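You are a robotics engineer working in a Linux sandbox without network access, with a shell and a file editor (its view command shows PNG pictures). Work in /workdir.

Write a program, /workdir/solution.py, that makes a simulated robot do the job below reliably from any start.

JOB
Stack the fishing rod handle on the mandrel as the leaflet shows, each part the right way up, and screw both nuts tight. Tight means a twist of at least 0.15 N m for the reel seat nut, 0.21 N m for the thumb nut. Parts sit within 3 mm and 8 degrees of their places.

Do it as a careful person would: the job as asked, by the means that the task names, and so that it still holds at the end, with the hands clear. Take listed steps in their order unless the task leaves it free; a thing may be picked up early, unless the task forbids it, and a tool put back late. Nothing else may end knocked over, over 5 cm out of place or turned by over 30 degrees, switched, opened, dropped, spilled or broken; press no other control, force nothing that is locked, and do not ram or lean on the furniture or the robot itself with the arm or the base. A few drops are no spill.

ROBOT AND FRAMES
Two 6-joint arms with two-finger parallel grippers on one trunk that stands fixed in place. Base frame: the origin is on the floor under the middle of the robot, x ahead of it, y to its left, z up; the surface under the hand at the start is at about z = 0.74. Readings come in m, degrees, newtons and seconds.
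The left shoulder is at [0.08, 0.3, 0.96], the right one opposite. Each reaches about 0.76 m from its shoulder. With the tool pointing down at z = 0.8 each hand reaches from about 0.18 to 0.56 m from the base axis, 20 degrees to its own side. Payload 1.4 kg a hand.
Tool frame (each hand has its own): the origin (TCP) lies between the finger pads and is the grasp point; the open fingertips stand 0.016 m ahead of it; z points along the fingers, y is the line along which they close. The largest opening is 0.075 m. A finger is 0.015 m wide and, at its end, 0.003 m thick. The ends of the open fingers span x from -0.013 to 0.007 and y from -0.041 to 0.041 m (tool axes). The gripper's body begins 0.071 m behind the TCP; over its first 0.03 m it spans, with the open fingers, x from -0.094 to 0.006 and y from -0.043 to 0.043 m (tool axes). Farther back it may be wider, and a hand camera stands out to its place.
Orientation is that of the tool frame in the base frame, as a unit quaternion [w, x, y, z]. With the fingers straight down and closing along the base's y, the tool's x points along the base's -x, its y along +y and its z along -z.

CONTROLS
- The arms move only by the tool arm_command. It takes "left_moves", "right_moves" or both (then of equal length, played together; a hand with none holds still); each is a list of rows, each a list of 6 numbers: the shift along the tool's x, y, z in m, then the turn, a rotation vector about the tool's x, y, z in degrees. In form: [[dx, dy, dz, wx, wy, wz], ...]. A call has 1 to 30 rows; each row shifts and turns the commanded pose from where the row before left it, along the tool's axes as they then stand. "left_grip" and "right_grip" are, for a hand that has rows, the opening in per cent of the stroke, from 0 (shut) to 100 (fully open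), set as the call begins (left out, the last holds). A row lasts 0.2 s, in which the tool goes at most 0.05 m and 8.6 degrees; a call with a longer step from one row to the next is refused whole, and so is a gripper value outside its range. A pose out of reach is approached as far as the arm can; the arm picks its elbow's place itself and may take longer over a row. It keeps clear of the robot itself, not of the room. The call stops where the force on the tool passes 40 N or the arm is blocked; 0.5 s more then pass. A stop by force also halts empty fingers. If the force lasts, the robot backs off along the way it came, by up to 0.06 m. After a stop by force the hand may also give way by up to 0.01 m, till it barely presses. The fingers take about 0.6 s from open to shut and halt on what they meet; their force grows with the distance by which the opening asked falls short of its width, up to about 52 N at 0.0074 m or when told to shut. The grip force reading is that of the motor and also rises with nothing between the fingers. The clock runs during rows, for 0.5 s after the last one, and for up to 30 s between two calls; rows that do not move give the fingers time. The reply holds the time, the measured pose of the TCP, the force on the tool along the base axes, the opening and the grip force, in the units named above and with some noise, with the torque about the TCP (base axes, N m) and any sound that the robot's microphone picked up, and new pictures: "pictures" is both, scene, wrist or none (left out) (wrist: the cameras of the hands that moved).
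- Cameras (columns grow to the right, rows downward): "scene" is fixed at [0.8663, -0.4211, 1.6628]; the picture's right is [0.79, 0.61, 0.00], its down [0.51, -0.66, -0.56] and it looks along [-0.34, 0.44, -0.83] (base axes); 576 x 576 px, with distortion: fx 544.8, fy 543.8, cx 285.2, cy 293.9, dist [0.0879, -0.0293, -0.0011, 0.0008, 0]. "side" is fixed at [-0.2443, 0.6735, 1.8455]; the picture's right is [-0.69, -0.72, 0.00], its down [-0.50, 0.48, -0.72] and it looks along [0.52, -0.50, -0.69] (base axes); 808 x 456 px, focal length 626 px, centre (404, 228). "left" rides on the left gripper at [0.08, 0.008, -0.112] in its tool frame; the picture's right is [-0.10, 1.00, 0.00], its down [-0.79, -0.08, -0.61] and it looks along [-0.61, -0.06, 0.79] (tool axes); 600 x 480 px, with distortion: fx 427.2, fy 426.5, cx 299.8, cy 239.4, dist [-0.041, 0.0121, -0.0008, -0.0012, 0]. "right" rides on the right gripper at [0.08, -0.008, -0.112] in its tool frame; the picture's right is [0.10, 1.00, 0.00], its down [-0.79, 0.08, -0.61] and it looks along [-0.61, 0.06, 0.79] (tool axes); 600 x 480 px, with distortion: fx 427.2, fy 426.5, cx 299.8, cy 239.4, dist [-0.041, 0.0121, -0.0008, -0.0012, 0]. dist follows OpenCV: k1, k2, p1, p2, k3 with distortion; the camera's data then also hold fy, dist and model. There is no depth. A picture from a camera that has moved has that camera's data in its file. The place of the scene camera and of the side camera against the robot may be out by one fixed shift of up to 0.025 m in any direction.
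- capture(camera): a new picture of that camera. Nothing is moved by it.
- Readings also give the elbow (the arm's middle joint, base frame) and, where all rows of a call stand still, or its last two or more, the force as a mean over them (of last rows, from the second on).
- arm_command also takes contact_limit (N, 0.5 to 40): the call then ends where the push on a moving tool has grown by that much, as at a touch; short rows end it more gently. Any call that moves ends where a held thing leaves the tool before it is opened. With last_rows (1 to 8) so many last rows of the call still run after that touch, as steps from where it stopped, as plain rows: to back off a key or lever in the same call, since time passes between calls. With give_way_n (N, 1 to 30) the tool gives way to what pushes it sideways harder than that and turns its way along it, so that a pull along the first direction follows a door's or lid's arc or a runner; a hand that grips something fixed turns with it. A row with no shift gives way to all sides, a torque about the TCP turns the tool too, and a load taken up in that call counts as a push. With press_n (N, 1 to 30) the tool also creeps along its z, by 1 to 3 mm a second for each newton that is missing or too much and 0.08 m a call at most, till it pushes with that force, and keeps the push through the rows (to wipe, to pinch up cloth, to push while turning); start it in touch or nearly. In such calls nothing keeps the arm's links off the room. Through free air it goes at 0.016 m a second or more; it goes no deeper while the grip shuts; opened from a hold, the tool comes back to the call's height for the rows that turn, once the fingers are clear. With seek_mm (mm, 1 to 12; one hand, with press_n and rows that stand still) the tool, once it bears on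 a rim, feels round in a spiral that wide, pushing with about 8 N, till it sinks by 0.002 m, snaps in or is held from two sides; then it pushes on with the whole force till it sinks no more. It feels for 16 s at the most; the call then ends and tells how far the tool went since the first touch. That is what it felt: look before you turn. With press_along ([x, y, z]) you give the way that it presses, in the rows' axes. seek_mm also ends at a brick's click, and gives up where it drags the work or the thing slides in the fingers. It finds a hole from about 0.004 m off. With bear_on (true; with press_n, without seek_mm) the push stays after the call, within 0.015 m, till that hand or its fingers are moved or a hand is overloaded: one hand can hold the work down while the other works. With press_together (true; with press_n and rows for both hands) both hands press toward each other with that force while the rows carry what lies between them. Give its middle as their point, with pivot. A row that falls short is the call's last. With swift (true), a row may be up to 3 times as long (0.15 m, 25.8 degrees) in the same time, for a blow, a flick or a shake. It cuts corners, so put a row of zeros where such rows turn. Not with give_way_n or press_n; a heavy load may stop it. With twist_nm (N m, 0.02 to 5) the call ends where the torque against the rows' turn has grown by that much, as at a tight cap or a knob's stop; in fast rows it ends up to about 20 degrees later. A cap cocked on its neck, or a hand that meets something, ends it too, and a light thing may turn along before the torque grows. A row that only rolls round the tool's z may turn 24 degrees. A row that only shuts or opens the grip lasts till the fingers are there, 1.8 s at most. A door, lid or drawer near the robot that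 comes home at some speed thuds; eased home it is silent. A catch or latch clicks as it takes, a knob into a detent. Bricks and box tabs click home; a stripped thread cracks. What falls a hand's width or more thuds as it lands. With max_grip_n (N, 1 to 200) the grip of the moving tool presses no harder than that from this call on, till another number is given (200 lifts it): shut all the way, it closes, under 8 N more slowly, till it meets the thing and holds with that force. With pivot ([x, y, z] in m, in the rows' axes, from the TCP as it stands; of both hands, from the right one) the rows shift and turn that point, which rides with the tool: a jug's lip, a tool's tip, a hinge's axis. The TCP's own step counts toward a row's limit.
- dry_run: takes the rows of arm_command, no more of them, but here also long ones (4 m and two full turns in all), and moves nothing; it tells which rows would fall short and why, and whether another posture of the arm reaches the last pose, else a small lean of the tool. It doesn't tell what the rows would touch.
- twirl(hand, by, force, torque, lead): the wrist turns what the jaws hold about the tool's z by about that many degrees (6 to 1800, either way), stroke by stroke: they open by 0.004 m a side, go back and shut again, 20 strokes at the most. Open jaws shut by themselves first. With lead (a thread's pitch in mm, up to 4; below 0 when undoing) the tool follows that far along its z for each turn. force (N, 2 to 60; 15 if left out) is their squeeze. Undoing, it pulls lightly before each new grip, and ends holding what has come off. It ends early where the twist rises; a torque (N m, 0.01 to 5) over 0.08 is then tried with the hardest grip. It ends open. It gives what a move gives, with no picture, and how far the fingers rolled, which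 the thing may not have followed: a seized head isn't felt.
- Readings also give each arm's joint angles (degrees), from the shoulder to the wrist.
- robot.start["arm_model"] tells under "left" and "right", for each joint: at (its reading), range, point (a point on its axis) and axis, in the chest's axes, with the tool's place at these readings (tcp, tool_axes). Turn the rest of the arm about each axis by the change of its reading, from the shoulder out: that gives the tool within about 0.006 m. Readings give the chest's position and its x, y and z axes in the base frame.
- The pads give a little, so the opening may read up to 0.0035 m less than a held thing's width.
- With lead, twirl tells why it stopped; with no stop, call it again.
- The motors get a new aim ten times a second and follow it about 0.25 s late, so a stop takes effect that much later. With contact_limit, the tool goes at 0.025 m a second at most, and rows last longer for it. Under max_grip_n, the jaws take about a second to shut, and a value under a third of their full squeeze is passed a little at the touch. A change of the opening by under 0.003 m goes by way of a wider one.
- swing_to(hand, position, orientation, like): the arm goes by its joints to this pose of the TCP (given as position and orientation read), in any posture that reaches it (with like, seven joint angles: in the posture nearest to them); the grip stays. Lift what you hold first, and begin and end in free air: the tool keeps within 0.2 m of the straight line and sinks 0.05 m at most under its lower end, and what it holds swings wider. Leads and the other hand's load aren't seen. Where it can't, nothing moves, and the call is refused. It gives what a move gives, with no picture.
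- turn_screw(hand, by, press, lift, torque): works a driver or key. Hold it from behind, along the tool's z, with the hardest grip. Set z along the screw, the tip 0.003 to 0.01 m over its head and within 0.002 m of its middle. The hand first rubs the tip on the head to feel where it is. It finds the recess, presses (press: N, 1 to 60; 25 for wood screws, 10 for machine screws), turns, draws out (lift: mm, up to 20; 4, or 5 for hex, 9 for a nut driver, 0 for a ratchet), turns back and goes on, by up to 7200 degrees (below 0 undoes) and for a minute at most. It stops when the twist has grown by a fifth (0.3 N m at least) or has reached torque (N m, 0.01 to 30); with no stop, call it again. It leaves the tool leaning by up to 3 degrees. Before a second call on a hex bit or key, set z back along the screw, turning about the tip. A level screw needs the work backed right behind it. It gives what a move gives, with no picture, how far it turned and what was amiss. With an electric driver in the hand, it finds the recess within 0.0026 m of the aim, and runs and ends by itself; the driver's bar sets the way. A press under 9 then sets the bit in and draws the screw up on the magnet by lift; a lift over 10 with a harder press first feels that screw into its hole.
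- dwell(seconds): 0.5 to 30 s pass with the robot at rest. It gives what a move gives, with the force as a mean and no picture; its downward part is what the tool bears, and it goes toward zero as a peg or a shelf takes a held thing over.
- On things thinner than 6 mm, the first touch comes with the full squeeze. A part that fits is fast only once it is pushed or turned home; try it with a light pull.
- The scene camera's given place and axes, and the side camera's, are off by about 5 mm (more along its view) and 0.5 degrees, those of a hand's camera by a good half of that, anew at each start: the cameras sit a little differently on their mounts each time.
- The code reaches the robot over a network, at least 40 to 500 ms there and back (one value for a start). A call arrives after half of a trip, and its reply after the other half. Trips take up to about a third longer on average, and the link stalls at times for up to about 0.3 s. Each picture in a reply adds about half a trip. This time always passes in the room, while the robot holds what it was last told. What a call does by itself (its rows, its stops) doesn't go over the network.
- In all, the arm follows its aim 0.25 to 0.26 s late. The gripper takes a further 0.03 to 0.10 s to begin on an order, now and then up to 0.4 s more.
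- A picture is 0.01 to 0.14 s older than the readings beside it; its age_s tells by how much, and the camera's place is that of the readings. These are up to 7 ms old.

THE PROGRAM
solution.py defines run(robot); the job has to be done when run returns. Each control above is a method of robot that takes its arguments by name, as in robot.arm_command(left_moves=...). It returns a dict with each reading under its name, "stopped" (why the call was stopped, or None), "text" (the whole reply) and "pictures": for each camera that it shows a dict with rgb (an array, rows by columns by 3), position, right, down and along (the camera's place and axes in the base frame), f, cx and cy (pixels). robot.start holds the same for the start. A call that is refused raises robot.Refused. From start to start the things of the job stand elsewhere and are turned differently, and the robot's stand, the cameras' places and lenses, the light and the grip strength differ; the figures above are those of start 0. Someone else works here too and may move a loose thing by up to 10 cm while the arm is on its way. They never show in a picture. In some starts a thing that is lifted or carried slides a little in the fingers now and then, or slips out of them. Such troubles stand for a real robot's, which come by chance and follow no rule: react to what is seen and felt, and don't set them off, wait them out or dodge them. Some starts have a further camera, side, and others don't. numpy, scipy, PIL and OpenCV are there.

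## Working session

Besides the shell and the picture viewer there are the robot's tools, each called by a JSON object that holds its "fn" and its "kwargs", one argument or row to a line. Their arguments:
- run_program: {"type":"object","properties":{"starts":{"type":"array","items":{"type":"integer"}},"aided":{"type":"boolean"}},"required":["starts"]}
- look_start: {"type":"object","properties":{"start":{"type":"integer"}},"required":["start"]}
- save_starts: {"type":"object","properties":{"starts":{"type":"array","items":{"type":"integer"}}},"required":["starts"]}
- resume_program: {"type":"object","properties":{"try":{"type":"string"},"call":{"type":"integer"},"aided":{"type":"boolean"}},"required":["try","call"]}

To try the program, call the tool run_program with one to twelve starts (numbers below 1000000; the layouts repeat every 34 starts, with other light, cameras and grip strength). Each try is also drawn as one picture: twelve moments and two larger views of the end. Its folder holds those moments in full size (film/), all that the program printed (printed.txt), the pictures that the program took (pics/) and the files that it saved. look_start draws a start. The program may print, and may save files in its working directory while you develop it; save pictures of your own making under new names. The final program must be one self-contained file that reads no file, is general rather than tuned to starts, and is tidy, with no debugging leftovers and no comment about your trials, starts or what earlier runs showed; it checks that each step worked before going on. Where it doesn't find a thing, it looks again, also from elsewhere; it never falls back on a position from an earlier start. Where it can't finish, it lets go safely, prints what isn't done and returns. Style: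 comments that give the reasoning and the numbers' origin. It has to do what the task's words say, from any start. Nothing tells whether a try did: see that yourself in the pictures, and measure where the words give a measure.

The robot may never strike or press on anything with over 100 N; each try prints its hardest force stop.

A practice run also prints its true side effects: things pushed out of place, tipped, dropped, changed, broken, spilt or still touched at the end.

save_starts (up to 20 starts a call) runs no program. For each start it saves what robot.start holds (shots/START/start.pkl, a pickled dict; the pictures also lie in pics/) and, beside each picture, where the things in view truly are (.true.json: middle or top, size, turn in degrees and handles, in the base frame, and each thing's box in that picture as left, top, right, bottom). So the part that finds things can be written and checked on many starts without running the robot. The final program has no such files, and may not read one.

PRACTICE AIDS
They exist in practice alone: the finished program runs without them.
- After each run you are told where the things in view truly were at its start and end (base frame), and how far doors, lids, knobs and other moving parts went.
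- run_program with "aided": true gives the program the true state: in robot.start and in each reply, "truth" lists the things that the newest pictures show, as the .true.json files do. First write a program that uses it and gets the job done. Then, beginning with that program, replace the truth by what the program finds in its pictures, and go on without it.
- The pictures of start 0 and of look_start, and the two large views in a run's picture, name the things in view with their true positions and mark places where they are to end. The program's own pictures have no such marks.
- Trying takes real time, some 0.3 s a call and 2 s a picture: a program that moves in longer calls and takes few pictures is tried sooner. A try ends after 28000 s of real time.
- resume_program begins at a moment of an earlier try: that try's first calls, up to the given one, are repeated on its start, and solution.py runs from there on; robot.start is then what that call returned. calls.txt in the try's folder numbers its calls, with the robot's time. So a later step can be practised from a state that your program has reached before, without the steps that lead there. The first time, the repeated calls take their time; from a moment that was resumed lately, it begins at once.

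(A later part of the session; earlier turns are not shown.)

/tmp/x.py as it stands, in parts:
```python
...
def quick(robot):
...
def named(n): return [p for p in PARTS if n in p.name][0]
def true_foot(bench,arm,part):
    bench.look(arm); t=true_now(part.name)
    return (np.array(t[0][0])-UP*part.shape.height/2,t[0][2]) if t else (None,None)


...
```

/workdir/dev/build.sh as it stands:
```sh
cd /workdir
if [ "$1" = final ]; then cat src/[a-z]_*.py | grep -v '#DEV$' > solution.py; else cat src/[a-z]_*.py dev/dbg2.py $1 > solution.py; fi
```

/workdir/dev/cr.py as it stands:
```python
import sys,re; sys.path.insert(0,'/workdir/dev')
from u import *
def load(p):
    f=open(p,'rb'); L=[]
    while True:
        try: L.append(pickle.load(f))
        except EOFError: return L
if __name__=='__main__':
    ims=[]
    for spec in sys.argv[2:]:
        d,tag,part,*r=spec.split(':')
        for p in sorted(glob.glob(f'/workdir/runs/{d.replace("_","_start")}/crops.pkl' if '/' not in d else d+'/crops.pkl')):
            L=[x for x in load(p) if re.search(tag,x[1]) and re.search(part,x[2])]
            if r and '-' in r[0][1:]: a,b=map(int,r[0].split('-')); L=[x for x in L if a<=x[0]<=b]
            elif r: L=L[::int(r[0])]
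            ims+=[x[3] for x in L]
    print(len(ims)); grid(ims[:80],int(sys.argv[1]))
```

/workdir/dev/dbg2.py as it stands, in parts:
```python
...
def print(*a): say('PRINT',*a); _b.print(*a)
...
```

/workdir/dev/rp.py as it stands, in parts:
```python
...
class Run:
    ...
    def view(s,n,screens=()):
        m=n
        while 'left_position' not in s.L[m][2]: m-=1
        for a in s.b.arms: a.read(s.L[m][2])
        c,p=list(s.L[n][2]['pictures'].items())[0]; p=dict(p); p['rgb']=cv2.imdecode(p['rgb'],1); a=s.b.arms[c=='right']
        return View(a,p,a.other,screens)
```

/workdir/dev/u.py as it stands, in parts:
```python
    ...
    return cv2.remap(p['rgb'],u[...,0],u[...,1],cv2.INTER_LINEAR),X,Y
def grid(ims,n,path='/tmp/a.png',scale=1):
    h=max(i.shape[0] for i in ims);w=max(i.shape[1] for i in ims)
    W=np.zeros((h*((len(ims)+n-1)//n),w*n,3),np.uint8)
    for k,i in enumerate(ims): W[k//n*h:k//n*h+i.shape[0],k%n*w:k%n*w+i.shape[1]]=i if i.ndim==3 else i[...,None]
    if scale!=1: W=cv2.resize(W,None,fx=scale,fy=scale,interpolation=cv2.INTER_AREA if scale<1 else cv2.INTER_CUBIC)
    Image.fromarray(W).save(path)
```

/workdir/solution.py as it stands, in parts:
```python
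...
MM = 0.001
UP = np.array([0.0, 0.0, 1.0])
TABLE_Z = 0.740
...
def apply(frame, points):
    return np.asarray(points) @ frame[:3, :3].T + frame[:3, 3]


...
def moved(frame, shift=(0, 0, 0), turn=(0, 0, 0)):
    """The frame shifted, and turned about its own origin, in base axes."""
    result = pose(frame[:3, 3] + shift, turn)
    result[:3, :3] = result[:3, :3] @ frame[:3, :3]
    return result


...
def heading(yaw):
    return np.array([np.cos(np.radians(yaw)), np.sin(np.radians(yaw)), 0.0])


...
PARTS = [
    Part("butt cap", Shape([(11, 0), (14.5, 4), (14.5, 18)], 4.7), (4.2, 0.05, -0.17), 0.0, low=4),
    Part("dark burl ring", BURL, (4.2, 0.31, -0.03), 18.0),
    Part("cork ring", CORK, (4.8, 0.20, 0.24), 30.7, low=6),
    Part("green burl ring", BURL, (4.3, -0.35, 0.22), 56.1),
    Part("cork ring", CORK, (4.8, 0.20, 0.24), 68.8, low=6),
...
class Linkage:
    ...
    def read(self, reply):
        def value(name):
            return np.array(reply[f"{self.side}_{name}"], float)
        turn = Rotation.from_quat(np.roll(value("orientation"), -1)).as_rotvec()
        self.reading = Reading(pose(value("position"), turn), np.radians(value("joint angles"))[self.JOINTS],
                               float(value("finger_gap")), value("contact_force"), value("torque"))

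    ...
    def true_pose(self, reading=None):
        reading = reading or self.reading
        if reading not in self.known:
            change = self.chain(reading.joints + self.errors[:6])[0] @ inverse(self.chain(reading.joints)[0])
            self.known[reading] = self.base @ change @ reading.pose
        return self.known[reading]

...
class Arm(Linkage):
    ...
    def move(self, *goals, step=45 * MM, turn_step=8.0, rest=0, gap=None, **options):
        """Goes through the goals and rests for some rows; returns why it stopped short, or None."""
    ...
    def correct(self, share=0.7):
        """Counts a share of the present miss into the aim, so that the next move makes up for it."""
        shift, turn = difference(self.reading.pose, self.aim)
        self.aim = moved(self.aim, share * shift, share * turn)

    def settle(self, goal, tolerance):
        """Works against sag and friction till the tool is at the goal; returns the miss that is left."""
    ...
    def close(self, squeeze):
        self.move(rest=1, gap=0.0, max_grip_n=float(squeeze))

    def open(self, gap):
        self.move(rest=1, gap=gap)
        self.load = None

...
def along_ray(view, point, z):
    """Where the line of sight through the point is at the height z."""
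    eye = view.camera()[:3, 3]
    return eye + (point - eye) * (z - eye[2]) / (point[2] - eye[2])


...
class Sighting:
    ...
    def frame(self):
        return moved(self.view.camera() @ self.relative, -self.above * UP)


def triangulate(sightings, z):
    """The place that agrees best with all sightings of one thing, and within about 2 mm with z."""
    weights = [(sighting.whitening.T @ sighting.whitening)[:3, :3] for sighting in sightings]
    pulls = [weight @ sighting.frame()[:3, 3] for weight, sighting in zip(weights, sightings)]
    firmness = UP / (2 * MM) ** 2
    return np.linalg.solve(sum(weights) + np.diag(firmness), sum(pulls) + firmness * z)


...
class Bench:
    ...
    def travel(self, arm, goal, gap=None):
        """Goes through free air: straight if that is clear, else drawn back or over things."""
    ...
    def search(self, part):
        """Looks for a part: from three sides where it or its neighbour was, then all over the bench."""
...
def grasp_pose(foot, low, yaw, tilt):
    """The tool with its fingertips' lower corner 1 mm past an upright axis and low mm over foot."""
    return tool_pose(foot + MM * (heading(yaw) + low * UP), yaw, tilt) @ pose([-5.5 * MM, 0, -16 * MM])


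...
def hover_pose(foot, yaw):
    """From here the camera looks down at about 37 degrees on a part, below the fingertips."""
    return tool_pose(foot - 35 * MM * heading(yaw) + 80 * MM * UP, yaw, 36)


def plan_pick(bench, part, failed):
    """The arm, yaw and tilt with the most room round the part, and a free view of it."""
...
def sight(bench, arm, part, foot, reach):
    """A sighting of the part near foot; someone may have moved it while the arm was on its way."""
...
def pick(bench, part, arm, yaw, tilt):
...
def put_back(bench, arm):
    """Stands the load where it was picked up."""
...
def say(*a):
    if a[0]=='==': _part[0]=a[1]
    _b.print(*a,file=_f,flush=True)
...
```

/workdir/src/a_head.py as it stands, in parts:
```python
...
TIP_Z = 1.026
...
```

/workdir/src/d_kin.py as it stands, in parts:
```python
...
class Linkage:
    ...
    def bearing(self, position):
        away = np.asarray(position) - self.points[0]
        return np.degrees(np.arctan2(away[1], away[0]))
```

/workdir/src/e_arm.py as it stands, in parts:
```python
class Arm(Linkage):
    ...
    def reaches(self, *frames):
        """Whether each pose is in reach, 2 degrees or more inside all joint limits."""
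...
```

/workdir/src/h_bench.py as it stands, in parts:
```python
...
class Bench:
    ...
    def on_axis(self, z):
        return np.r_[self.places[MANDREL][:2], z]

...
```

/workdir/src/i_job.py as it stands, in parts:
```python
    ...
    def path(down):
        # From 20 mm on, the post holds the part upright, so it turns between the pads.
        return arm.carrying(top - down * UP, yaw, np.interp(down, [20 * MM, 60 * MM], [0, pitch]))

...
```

{"fn": "run_program", "kwargs": {
  "starts": [23,25],
  "aided": true
}}

```text
start 23: the program ran to its end; ended at 352 s after 314 calls; force stops 0; side effects: none; picture: runs/026_start23/film.png
truly, at the start (base frame, m): butt cap middle [0.45, 0.272, 0.758], turned -91.0 degrees; dark burl ring middle [0.542, 0.401, 0.755], turned -91.0 degrees; cork ring middle [0.451, 0.337, 0.762], turned -91.0 degrees; green burl ring middle [0.54, 0.271, 0.755], turned -91.0 degrees; cork ring middle [0.452, 0.402, 0.762], turned -91.0 degrees; red burl ring middle [0.541, 0.336, 0.755], turned -91.0 degrees; trim ring middle [0.458, -0.207, 0.753], turned -110.0 degrees; reel seat middle [0.521, -0.298, 0.793], turned -110.0 degrees; wooden insert middle [0.366, 0.095, 0.759], turned -57.0 degrees; sliding hood middle [0.436, -0.268, 0.755], turned -110.0 degrees; cushion ring middle [0.534, -0.165, 0.759], turned -110.0 degrees; tapered foregrip middle [0.496, 0.337, 0.764], turned -91.0 degrees; winding check middle [0.501, -0.222, 0.753], turned -110.0 degrees; clamp washer middle [0.48, -0.146, 0.758], turned -110.0 degrees; reel seat nut middle [0.546, -0.238, 0.754], turned -110.0 degrees; thumb nut middle [0.398, -0.01, 0.747], turned -91.0 degrees
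truly, at the end (base frame, m): butt cap middle [0.45, 0.272, 0.758], turned -91.0 degrees; dark burl ring middle [0.542, 0.401, 0.755], turned -91.0 degrees; cork ring middle [0.451, 0.337, 0.762], turned -91.0 degrees; green burl ring middle [0.54, 0.271, 0.755], turned -91.0 degrees; cork ring middle [0.452, 0.402, 0.762], turned -91.0 degrees; red burl ring middle [0.541, 0.336, 0.755], turned -91.0 degrees; trim ring middle [0.36, -0.399, 0.744], turned -143.0 degrees; reel seat middle [0.522, -0.299, 0.793], turned -110.0 degrees; wooden insert middle [0.366, 0.095, 0.759], turned -57.0 degrees; sliding hood middle [0.419, -0.4, 0.746], turned -134.0 degrees; cushion ring middle [0.535, -0.165, 0.759], turned -110.0 degrees; tapered foregrip middle [0.496, 0.337, 0.764], turned -91.0 degrees; winding check middle [0.501, -0.223, 0.753], turned -133.0 degrees; clamp washer middle [0.481, -0.146, 0.758], turned -110.0 degrees; reel seat nut middle [0.553, -0.243, 0.754], turned -112.0 degrees; thumb nut middle [0.398, -0.01, 0.747], turned -91.0 degrees

start 25: the program ran to its end; ended at 343 s after 304 calls; force stops 0; side effects: none; picture: runs/026_start25/film.png
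truly, at the start (base frame, m): butt cap middle [0.39, 0.262, 0.758], turned -99.0 degrees; dark burl ring middle [0.499, 0.377, 0.755], turned -99.0 degrees; cork ring middle [0.4, 0.326, 0.762], turned -99.0 degrees; green burl ring middle [0.479, 0.248, 0.755], turned -99.0 degrees; cork ring middle [0.41, 0.39, 0.762], turned -99.0 degrees; red burl ring middle [0.489, 0.312, 0.755], turned -99.0 degrees; trim ring middle [0.396, -0.19, 0.753], turned -94.0 degrees; reel seat middle [0.482, -0.261, 0.793], turned -94.0 degrees; wooden insert middle [0.375, 0.055, 0.759], turned -106.0 degrees; sliding hood middle [0.392, -0.255, 0.755], turned -94.0 degrees; cushion ring middle [0.457, -0.129, 0.759], turned -94.0 degrees; tapered foregrip middle [0.445, 0.319, 0.764], turned -99.0 degrees; winding check middle [0.441, -0.193, 0.753], turned -94.0 degrees; clamp washer middle [0.4, -0.125, 0.758], turned -94.0 degrees; reel seat nut middle [0.489, -0.196, 0.754], turned -94.0 degrees; thumb nut middle [0.429, -0.036, 0.747], turned -105.0 degrees
truly, at the end (base frame, m): butt cap middle [0.39, 0.262, 0.758], turned -99.0 degrees; dark burl ring middle [0.499, 0.377, 0.755], turned -99.0 degrees; cork ring middle [0.4, 0.326, 0.762], turned -99.0 degrees; green burl ring middle [0.479, 0.248, 0.755], turned -99.0 degrees; cork ring middle [0.41, 0.39, 0.762], turned -99.0 degrees; red burl ring middle [0.489, 0.312, 0.755], turned -99.0 degrees; trim ring middle [0.357, -0.4, 0.744], turned -131.0 degrees; reel seat middle [0.477, -0.247, 0.793], turned -94.0 degrees; wooden insert middle [0.375, 0.055, 0.759], turned -106.0 degrees; sliding hood middle [0.416, -0.399, 0.746], turned -122.0 degrees; cushion ring middle [0.453, -0.118, 0.759], turned -94.0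 degrees; tapered foregrip middle [0.445, 0.319, 0.764], turned -99.0 degrees; winding check middle [0.435, -0.194, 0.753], turned -106.0 degrees; clamp washer middle [0.396, -0.114, 0.758], turned -94.0 degrees; reel seat nut middle [0.485, -0.184, 0.754], turned -94.0 degrees; thumb nut middle [0.429, -0.036, 0.747], turned -105.0 degrees
```

```bash
cd /workdir && for s in 23 25; do echo $s; grep -h "^R" runs/026_start$s/out.txt | sed 's/  */ /g;s/\[ /[/g;s/^R //;s/was at/@/;s/ride //' ; done
```

```text
23
off [array([-1.2, 2. , -1. ]), array([-0.2, 2.2, -1. ])]
3 -5 0 3 0 [-4.5 0.8] 0.5 [-0.2 -0. ] [18.6 18.4 18.4] @ 0
3 -5 0 10 0 [-3.9 0.9] 2.2 [-0.1 0.1] [17.9 0. ] @ -1
3 -2 0 3 0 [-2.4 0.6] 0.2 [0.4 0.2] [18.1 18.1 18.1] @ 0
3 -2 0 10 0 [-1.6 1.7] -0.7 [-0. -0.4] [17.6 0. ] @ 1
3 -8 0 3 0 [-8.2 0.7] 1.4 [0.9 0.3] [18.1 18.1 18.1] @ 0
3 -8 0 10 0 [-7. 1.1] -0.1 [-0.1 -0.2] [17.9 17.9 17.9] @ 0
3 0 0 3 0 [-0.4 0.3] 1.5 [0.3 0.4] [18.1 18.1 18.1] @ -1
3 0 0 10 0 [-0.2 0.9] 0.6 [-0. -0.2] [17.8 17.8 17.8] @ 1
3 -10 0 3 0 [-10.7 0.7] 5.5 [-0. 0.2] [17.8 17.8 17.8] @ 0
3 -10 0 10 0 [-9.2 2. ] 1.0 [0. -0.1] [17. 0.] @ 0
52 0 0 1.5 0 [0.2 0.5] -0.1 [2.4 1.5] [16.8 16.6 16.6] @ -1
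52 0 0 3 0 [0.1 0.4] 0.7 [1.1 -0.3] [17.9 17.9 17.9] @ 1
52 0 0 3 12 [-1.2 0.5] 1.3 [1.2 -0.1] [17.9 17.9 17.9] @ -1
52 -2 0 1.5 0 [-2.1 0.4] 1.0 [2.9 1.6] [17. 16.3 16.3] @ 0
52 -2 0 3 0 [-1.2 0.2] 1.0 [2.1 1.1] [17.1 17. 17. ] @ 1
52 -2 0 3 12 [-2.5 1. ] 1.2 [0. -0.3] [13.] @ 0
3 -5 0 4 0 [-7.2 2.5] 9.4 [1.3 -2.1] [17.9 0. ] @ 21
3 -3 0 4 0 [-8. 0.7] 16.0 [0.5 -2.2] [17.9 17.9 17.4] @ 23
3 -4 0 4 0 [-1.8 -0.1] 8.1 [-0.2 -0.1] [18.2 18.2 18.2] @ 14
52 2 0 1.5 0 [3.2 0.1] 0.5 [1.1 0.3] [17.9 17.9 17.8] @ -1
52 2 0 3 0 [1.8 -0.2] 1.6 [0.4 0.2] [17.8 17.8 17.8] @ -2
52 2 0 3 12 [1.3 0.3] 0.4 [0.8 -0.3] [17.6 17.6 17.6] @ -1
52 -1 0 1.5 0 [-1.9 0.1] 0.7 [0.3 0. ] [0.] @ -1
52 -1 0 3 0 [-0.8 0. ] 0.7 [1.9 1. ] [17.3 16.5 16.5] @ 11
52 -1 0 3 12 [-1.1 0.4] 0.1 [0.8 -0.1] [17.9 17.9 17.9] @ 1
52 1 0 1.5 0 [1. 1.4] -0.4 [0.5 -0.7] [17.6 17.6 17.6] @ -2
52 1 0 3 0 [1.4 0.6] 0.4 [1.7 0.7] [17.3 17.3 17.3] @ 1
52 1 0 3 12 [1.3 -0.1] 1.7 [1. 0.5] [17.9 17.9 17.9] @ 0
25
off [array([0.7, 3.9, -1.6]), array([0.3, 2.3, -1.6])]
3 -5 0 3 0 [-5.3 2.6] 6.0 [0.2 -0.1] [18.2 18.5 0. ] @ 0
3 -5 0 10 0 [-4.9 2.6] 4.9 [-0.4 -0.3] [17.7 17.7 17.7] @ 2
3 -2 0 3 0 [-2.1 2.3] 8.2 [0. -0.1] [18.2 18.2 18.2] @ -1
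3 -2 0 10 0 [-1.7 1.9] 10.2 [-0.1 -0.3] [17.9 17.7 17.7] @ -1
3 -8 0 3 0 [-7.5 2.2] 13.4 [-0.1 -0.5] [22.6 16.9 16.9] @ -3
3 -8 0 10 0 [-9. 1.8] 10.6 [-0.3 0.1] [17.9 17.7 17.7] @ -1
3 0 0 3 0 [-0.4 1.7] 13.9 [-0. 0.2] [17.7 17.9 17.9] @ 0
3 0 0 10 0 [0.8 1.8] 14.3 [-0.3 -0.1] [17.9 17.9 17.9] @ -2
3 -10 0 3 0 [-8.2 1.9] 16.2 [-0.5 -0.4] [22.1 17.2 17.2] @ -2
3 -10 0 10 0 [-13.5 1.9] 11.7 [0. 0.2] [17.7 17.7 17.7] @ -5
52 0 0 1.5 0 [-0.3 0.7] 1.2 [1. 0.2] [17.7 17.7 17.7] @ 2
52 0 0 3 0 [1.4 0.9] 0.8 [0.8 0.2] [17.7 17.7 17.7] @ -2
52 0 0 3 12 [1.2 0.8] 1.6 [0.2 -0. ] [17.7 17.7 17.7] @ 0
52 -2 0 1.5 0 [-1.8 0.9] 1.1 [1.3 0.4] [17.7 17.7 17.7] @ -3
52 -2 0 3 0 [-1. 0.8] 0.8 [0.1 0.2] [17.7 17.7 17.7] @ -1
52 -2 0 3 12 [-2. 0.8] 1.6 [0.9 -0.3] [17.7 17.7 17.7] @ -2
52 2 0 1.5 0 [3.2 0.6] 1.5 [-0.1 0. ] [17.9 17.9 17.9] @ -1
52 2 0 3 0 [3.3 0.9] 0.7 [0.3 0.1] [17.9 17.9 17.9] @ -1
52 2 0 3 12 [2.6 0.7] 1.2 [1. 0.3] [17.7 17.7 17.7] @ -1
52 -1 0 1.5 0 [0.1 0.8] 2.2 [0.2 -0.1] [17.7 17.7 17.7] @ -2
52 -1 0 3 0 [0.6 0.8] 1.5 [-0.7 0.1] [17.7 17.7 17.7] @ -1
52 -1 0 3 12 [-0.6 0.6] 0.6 [1.1 0.2] [17.7 17.7 17.7] @ -2
52 1 0 1.5 0 [2.3 0.7] 2.0 [0.8 0. ] [17.7 17.7 17.7] @ 0
52 1 0 3 0 [3.3 1. ] 1.4 [1. 1.4] [16.4 16.1 16.1] @ -2
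52 1 0 3 12 [1.3 0.8] 0.7 [3.3 2.7] [15.6 15.3 15.3] @ -9
```

```bash
cd /workdir && cat > dev/x_cone.py <<'E'

def run(robot):
    robot,bench=quick(robot)
    for p in PARTS: bench.places.setdefault(p,np.array([0,0,0.]))
    for part,spot in ((named('hood'),(.42,-.40)),(named('foregrip'),(.42,.37))):
        tried=[]
        for _ in range(5):
            try:
                if part not in bench.places: bench.search(part)
                tried.append(plan_pick(bench,part,tried)); arm=tried[-1][0]; pick(bench,part,*tried[-1]); arm.origin=np.array([*spot,TABLE_Z]),15*arm.sign; put_back(bench,arm); trials(bench,arm,part,15*arm.sign); break
            except Trouble as t: say('R',t)
def trials(bench,arm,part,yaw):
    foot=bench.places[part]; h=heading(yaw); tilt=52
    bench.travel(arm,hover_pose(foot,yaw),part.opening)
    steep=sight(bench,arm,part,foot,10*MM); foot=along_ray(steep.view,steep.frame()[:3,3],foot[2])
    arm.settle(grasp_pose(foot,18,yaw,52),4*MM); foot=triangulate([steep,sight(bench,arm,part,foot,5*MM)],foot[2])
    home=true_foot(bench,arm,part)[0]; off=foot-home
    say('R off',part.name,off*1e3)
    def corner(f):
        T=arm.true_pose(); c=apply(T,[.0055,0,.016])-f; return np.array([c@h,c[2]])*1e3
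    for fw,sq in [(fw,sq) for fw in(1,-2,4,-4,6) for sq in((3,),(3,12),(10,))]:
        f,tl=true_foot(bench,arm,part)
        if f is None or tl>10: say('R lost',f,tl); break
        foot=f+off; at=foot+h*(fw-1)*MM
        arm.settle(grasp_pose(at,3,yaw,tilt),1*MM); G=grasp_pose(at,0,yaw,tilt); arm.move(G)
        c0=corner(foot); Fz=arm.reading.force[2]
        for q in sq: arm.close(q)
        c1=corner(foot); g=[arm.reading.gap*1e3]; arm.correct(1.0); T=arm.true_pose()
        if g[0]>14:
            arm.move(moved(T,12*MM*UP),step=6*MM); g.append(arm.reading.gap*1e3)
            back=np.r_[(home-f)[:2],0]
            if g[-1]>14: arm.move(*[moved(T,12*MM*UP+np.cross(h,UP)*d) for d in(.015,-.015,.015,0)],moved(T,12*MM*UP+back),rest=3); g.append(arm.reading.gap*1e3)
            if g[-1]>14: arm.move(moved(T,back+MM*UP),step=6*MM); arm.open(part.opening); foot=home+off
        arm.move(grasp_pose(foot,34,yaw,tilt),step=15*MM)
        if arm.reading.gap<.03: arm.open(part.opening)
        say('R',sq,round(c0[0]),np.array(g),'r%.0f'%(c1-c0)[1])
E
cat dev/cal_.py dev/x_cone.py > /tmp/x.py; sh dev/build.sh /tmp/x.py; python3 -c "import ast;ast.parse(open('solution.py').read())"
```

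```text
(no output)
```

{"fn": "run_program", "kwargs": {
  "starts": [13,18],
  "aided": true
}}

```text
start 13: the program ran to its end; ended at 478 s after 347 calls; force stops 0; side effects: none; picture: runs/027_start13/film.png
truly, at the start (base frame, m): butt cap middle [0.57, 0.223, 0.758], turned -89.0 degrees; dark burl ring middle [0.659, 0.354, 0.755], turned -89.0 degrees; cork ring middle [0.569, 0.288, 0.762], turned -89.0 degrees; green burl ring middle [0.66, 0.224, 0.755], turned -89.0 degrees; cork ring middle [0.569, 0.353, 0.762], turned -89.0 degrees; red burl ring middle [0.659, 0.289, 0.755], turned -89.0 degrees; trim ring middle [0.4, -0.217, 0.753], turned -87.0 degrees; reel seat middle [0.493, -0.277, 0.793], turned -87.0 degrees; wooden insert middle [0.572, 0.144, 0.759], turned -118.0 degrees; sliding hood middle [0.403, -0.282, 0.755], turned -87.0 degrees; cushion ring middle [0.454, -0.149, 0.759], turned -87.0 degrees; tapered foregrip middle [0.614, 0.288, 0.764], turned -89.0 degrees; winding check middle [0.445, -0.215, 0.753], turned -87.0 degrees; clamp washer middle [0.397, -0.152, 0.758], turned -87.0 degrees; reel seat nut middle [0.493, -0.212, 0.754], turned -87.0 degrees; thumb nut middle [0.462, -0.074, 0.747], turned -97.0 degrees
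truly, at the end (base frame, m): butt cap middle [0.57, 0.223, 0.758], turned -89.0 degrees; dark burl ring middle [0.659, 0.354, 0.755], turned -89.0 degrees; cork ring middle [0.569, 0.288, 0.762], turned -89.0 degrees; green burl ring middle [0.66, 0.224, 0.755], turned -89.0 degrees; cork ring middle [0.569, 0.353, 0.762], turned -89.0 degrees; red burl ring middle [0.659, 0.289, 0.755], turned -89.0 degrees; trim ring middle [0.4, -0.217, 0.753], turned -87.0 degrees; reel seat middle [0.493, -0.277, 0.793], turned -87.0 degrees; wooden insert middle [0.572, 0.144, 0.759], turned -118.0 degrees; sliding hood middle [0.418, -0.404, 0.746], turned -117.0 degrees; cushion ring middle [0.454, -0.149, 0.759], turned -87.0 degrees; tapered foregrip middle [0.425, 0.374, 0.755], turned -60.0 degrees; winding check middle [0.445, -0.215, 0.753], turned -87.0 degrees; clamp washer middle [0.397, -0.152, 0.758], turned -87.0 degrees; reel seat nut middle [0.493, -0.212, 0.754], turned -87.0 degrees; thumb nut middle [0.462, -0.074, 0.747], turned -97.0 degrees

start 18: the program ran to its end; ended at 395 s after 351 calls; force stops 0; side effects: none; picture: runs/027_start18/film.png
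truly, at the start (base frame, m): butt cap middle [0.54, 0.221, 0.758], turned -82.0 degrees; dark burl ring middle [0.611, 0.362, 0.755], turned -82.0 degrees; cork ring middle [0.531, 0.285, 0.762], turned -82.0 degrees; green burl ring middle [0.629, 0.233, 0.755], turned -82.0 degrees; cork ring middle [0.522, 0.349, 0.762], turned -82.0 degrees; red burl ring middle [0.62, 0.298, 0.755], turned -82.0 degrees; trim ring middle [0.396, -0.188, 0.753], turned -110.0 degrees; reel seat middle [0.458, -0.28, 0.793], turned -110.0 degrees; wooden insert middle [0.352, 0.113, 0.759], turned -89.0 degrees; sliding hood middle [0.373, -0.249, 0.755], turned -110.0 degrees; cushion ring middle [0.471, -0.146, 0.759], turned -110.0 degrees; tapered foregrip middle [0.576, 0.291, 0.764], turned -82.0 degrees; winding check middle [0.438, -0.203, 0.753], turned -110.0 degrees; clamp washer middle [0.418, -0.127, 0.758], turned -110.0 degrees; reel seat nut middle [0.483, -0.22, 0.754], turned -110.0 degrees; thumb nut middle [0.41, 0.054, 0.747], turned -113.0 degrees
truly, at the end (base frame, m): butt cap middle [0.54, 0.221, 0.758], turned -82.0 degrees; dark burl ring middle [0.611, 0.362, 0.755], turned -82.0 degrees; cork ring middle [0.531, 0.285, 0.762], turned -82.0 degrees; green burl ring middle [0.629, 0.233, 0.755], turned -82.0 degrees; cork ring middle [0.522, 0.349, 0.762], turned -82.0 degrees; red burl ring middle [0.62, 0.298, 0.755], turned -82.0 degrees; trim ring middle [0.396, -0.188, 0.753], turned -110.0 degrees; reel seat middle [0.458, -0.28, 0.793], turned -110.0 degrees; wooden insert middle [0.352, 0.113, 0.759], turned -89.0 degrees; sliding hood middle [0.419, -0.401, 0.746], turned -83.0 degrees; cushion ring middle [0.471, -0.146, 0.759],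 turned -110.0 degrees; tapered foregrip middle [0.424, 0.369, 0.755], turned -53.0 degrees; winding check middle [0.438, -0.203, 0.753], turned -110.0 degrees; clamp washer middle [0.418, -0.127, 0.758], turned -110.0 degrees; reel seat nut middle [0.483, -0.22, 0.754], turned -110.0 degrees; thumb nut middle [0.41, 0.054, 0.747], turned -113.0 degrees
```

```bash
cd /workdir && for s in 13 18; do echo $s; grep -h "^R" runs/027_start$s/out.txt | sed 's/  */ /g;s/\[ /[/g;s/^R //' | paste -sd'|' | sed 's/|off/\noff/g' ; done
```

```text
13
off sliding hood [-0.5 0.4 -0.7]|(3,) 1 [25.6 25.9 25.9] r0|(3, 12) 1 [25.9 25.9 25.9] r1|(10,) 1 [25.9 25.9 25.9] r0|(3,) -1 [25.2 25.2 25.2] r1|(3, 12) -2 [24.1 24.1 24.1] r1|(10,) -2 [25.6 25.6 25.6] r0|(3,) 4 [25.6 25.6 25.6] r0|(3, 12) 4 [24.8 24.8 24.8] r0|(10,) 4 [24.8 24.8 24.8] r0|(3,) -5 [24.5 24.5 24.5] r0|(3, 12) -4 [24.1 24.1 24.1] r0|(10,) -4 [24.5 24.5 24.5] r0|(3,) 6 [24.8 24.8 24.8] r0|(3, 12) 6 [23.8 23.8 23.8] r1|(10,) 5 [24.1 24.1 24.1] r0
off tapered foregrip [-0.4 -0.5 -2.3]|(3,) 2 [26.6 26.6 26.6] r-0|(3, 12) 1 [26.3 26.3 26.3] r0|(10,) 1 [26.3 26.3 26.3] r0|(3,) -2 [26.3 26.3 26.3] r0|(3, 12) -2 [25.6 25.6 25.6] r1|(10,) -2 [25.9 25.9 25.9] r0|(3,) 4 [25.6 25.6 25.6] r1|(3, 12) 4 [25.2 25.2 25.2] r0|(10,) 4 [25.2 25.2 25.2] r0|(3,) -4 [25.9 25.9 25.9] r0|(3, 12) -3 [25.2 25.2 25.2] r1|(10,) -4 [25.2 25.2 25.2] r1|(3,) 7 [24.8 24.8 24.8] r1|(3, 12) 6 [24.8 24.8 24.8] r0|(10,) 6 [24.8 24.8 24.8] r0
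18
off sliding hood [0.4 -0.2 -2.7]|(3,) 1 [25.8 25. 25. ] r0|(3, 12) 0 [24.3 24.3 24.3] r1|(10,) 1 [24.6 24.4 24.4] r-0|(3,) -2 [25.3 25.3 25.3] r-0|(3, 12) -2 [24.1 24.1 24.1] r-1|(10,) -2 [23.7 23.7 23.7] r0|(3,) 4 [24.9 24.9 24.9] r0|(3, 12) 4 [24.8 24.6 24.6] r0|(10,) 3 [24.6 24.6 24.6] r-0|(3,) -4 [24.8 24.1 24.1] r0|(3, 12) -4 [23.8 23.8 23.7] r1|(10,) -4 [0.] r0|(3,) 6 [24.6 24.6 24.6] r0|(3, 12) 4 [24.4 24.4 24.4] r0|(10,) 6 [24.1 24.1 24.1] r-0
off tapered foregrip [2.7 -1.1 -3.1]|(3,) 2 [26.2 26.2 26.2] r0|(3, 12) 1 [25.2 25.2 25.2] r0|(10,) 1 [25.5 25.5 25.5] r-0|(3,) -3 [25.6 25.6 25.6] r0|(3, 12) -2 [25.3 25.3 25.3] r-0|(10,) -3 [25.3 25.3 25.3] r0|(3,) 4 [26. 26. 26.] r0|(3, 12) 4 [25.3 25.3 25.3] r-0|(10,) 4 [25.6 25.6 25.6] r0|(3,) -4 [13.2] r1|(3, 12) -5 [13.] r0|(10,) -4 [25. 25. 25.] r0|(3,) 6 [25.5 25.5 25.5] r-0|(3, 12) 6 [25. 25. 25.] r-1|(10,) 6 [25. 25. 25.] r-0
```

```bash
cd /workdir && grep "#302\|#303" runs/022_start14/out.txt | cut -c80-900; tail -4 runs/022_start14/out.txt | cut -c1-200; python3 - <<'E'
import sys; sys.path.insert(0,'/workdir/dev')
from rp import *
L=load('/workdir/runs/022_start22/log.pkl')
for n in (44,46): print(L[n][2]['right_joint angles'])
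E
head -3 runs/022_start22/out.txt | cut -c1-100; grep missing runs/022_start*/out.txt; cat dev/sv.py; python3 dev/sv.py '022_start1*' 2>&1 | cut -c1-250 | tail -20
```

```text
right hand out of reach, approached as far as the arm can: row 6 (row 6: the arm would meet the robot's body; short by 0.009 m and 4.0 degrees)
right hand out of reach, approached as far as the arm can: row 1 (row 1: the arm would meet the robot's body; short by 0.01 m and 6.0 degrees)
travel left ((0, 0), (0, 4), (4, 4)) 4.0 [0. 0. 0.]
  #311 arm t496/834 L12 [323.1 339.6 943.8] F[ 1.4  0.4 -0.3] Tz-0.03 g75.0/0
travel right ((0, 0), (0, 6), (6, 6)) 1.6 [0. 0. 0.]
  #312 arm t498/835 R7 [ 318.1 -344.2  952.7] F[-0.4  0.  -0.8] Tz0.02 g75.0/0
[27.8, 49.7, 0.0, 70.7, 21.3, 54.9, -32.4]
[-10.9, -15.3, 0.0, 127.9, 40.9, 84.1, -8.4]
  #1 cap t0/1 left
  #2 arm t2/3 L7 [399.6 321.  939.9] F[1.2 0.2 0.2] Tz0.02 g75.0/0
  #3 cap t0/4 left
runs/022_start13/out.txt:missing ['red burl ring']
runs/022_start14/out.txt:missing []
runs/022_start16/out.txt:missing ['red burl ring']
runs/022_start17/out.txt:missing []
runs/022_start18/out.txt:missing ['red burl ring']
runs/022_start21/out.txt:missing []
runs/022_start22/out.txt:missing ['red burl ring']
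runs/022_start23/out.txt:missing []
runs/022_start24/out.txt:missing []
runs/022_start25/out.txt:missing []
import sys; sys.path.insert(0,'/workdir/dev')
from rp import *
for nm in sys.argv[1:]:
    r=Run(nm); T=r.start['truth']; o=[]
    for n,f in r.P:
        d=[(f-t['centre'])[:2]*1e3 for t in T if t['name']==n]
        if d: o.append((round(min(map(np.linalg.norm,d)),1),n))
    print(nm,dict(r.P)['mandrel'],len(r.P),[f'{n} {d}' for d,n in sorted(o)[-3:]])
Traceback (most recent call last):
  File "/workdir/dev/sv.py", line 4, in <module>
    r=Run(nm); T=r.start['truth']; o=[]
  File "/workdir/dev/rp.py", line 12, in __init__
    s.d='/workdir/runs/'+name.replace('_','_start'); s.L=load(s.d+'/log.pkl'); s.K=load(s.d+'/keep.pkl'); s.start=s.L[0][2]
                                                         ~~~~^^^^^^^^^^^^^^^^
  File "/workdir/dev/cr.py", line 4, in load
    f=open(p,'rb'); L=[]
FileNotFoundError: [Errno 2] No such file or directory: '/workdir/runs/022_startstart1*/log.pkl'
```

```bash
cd /workdir && python3 - <<'E'
import sys; sys.path.insert(0,'/workdir/dev')
from rp import *
r=Run('022_25')
ns=[n for k,n,p,l in r.events if k in('search','sight') and p=='sliding hood'][2:8]; print(ns)
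ims=[cv2.imdecode(list(r.L[n][2]['pictures'].values())[0]['rgb'],1)[::-1,::-1,::-1] for n in ns]
cv2.imwrite('/tmp/a.png',np.vstack([np.hstack(ims[:3]),np.hstack(ims[3:])]))
for d in sorted(glob.glob('/workdir/runs/02[02]_*')):
    try: r=Run(d.split('/')[-1].replace('start',''))
    except IndexError: continue
    top=r.b.on_axis(TIP_Z+.02)
    print(d[-7:],[min([t for t in range(20,70) if a.reaches(grasp_pose(top,0,a.bearing(top),t))] or [99]) for a in r.b.arms],end='; ')
E
```

```text
[320, 322, 325, 327, 334, 336]
start11 [32, 45]; start15 [42, 35]; start19 [34, 45]; start20 [48, 44]; _start3 [32, 46]; _start4 [33, 44]; start13 [33, 45]; start14 [33, 43]; start16 [31, 44]; start17 [32, 44]; start18 [34, 46]; start21 [33, 44]; start23 [33, 43]; start24 [33, 45]; start25 [31, 45]; 
```

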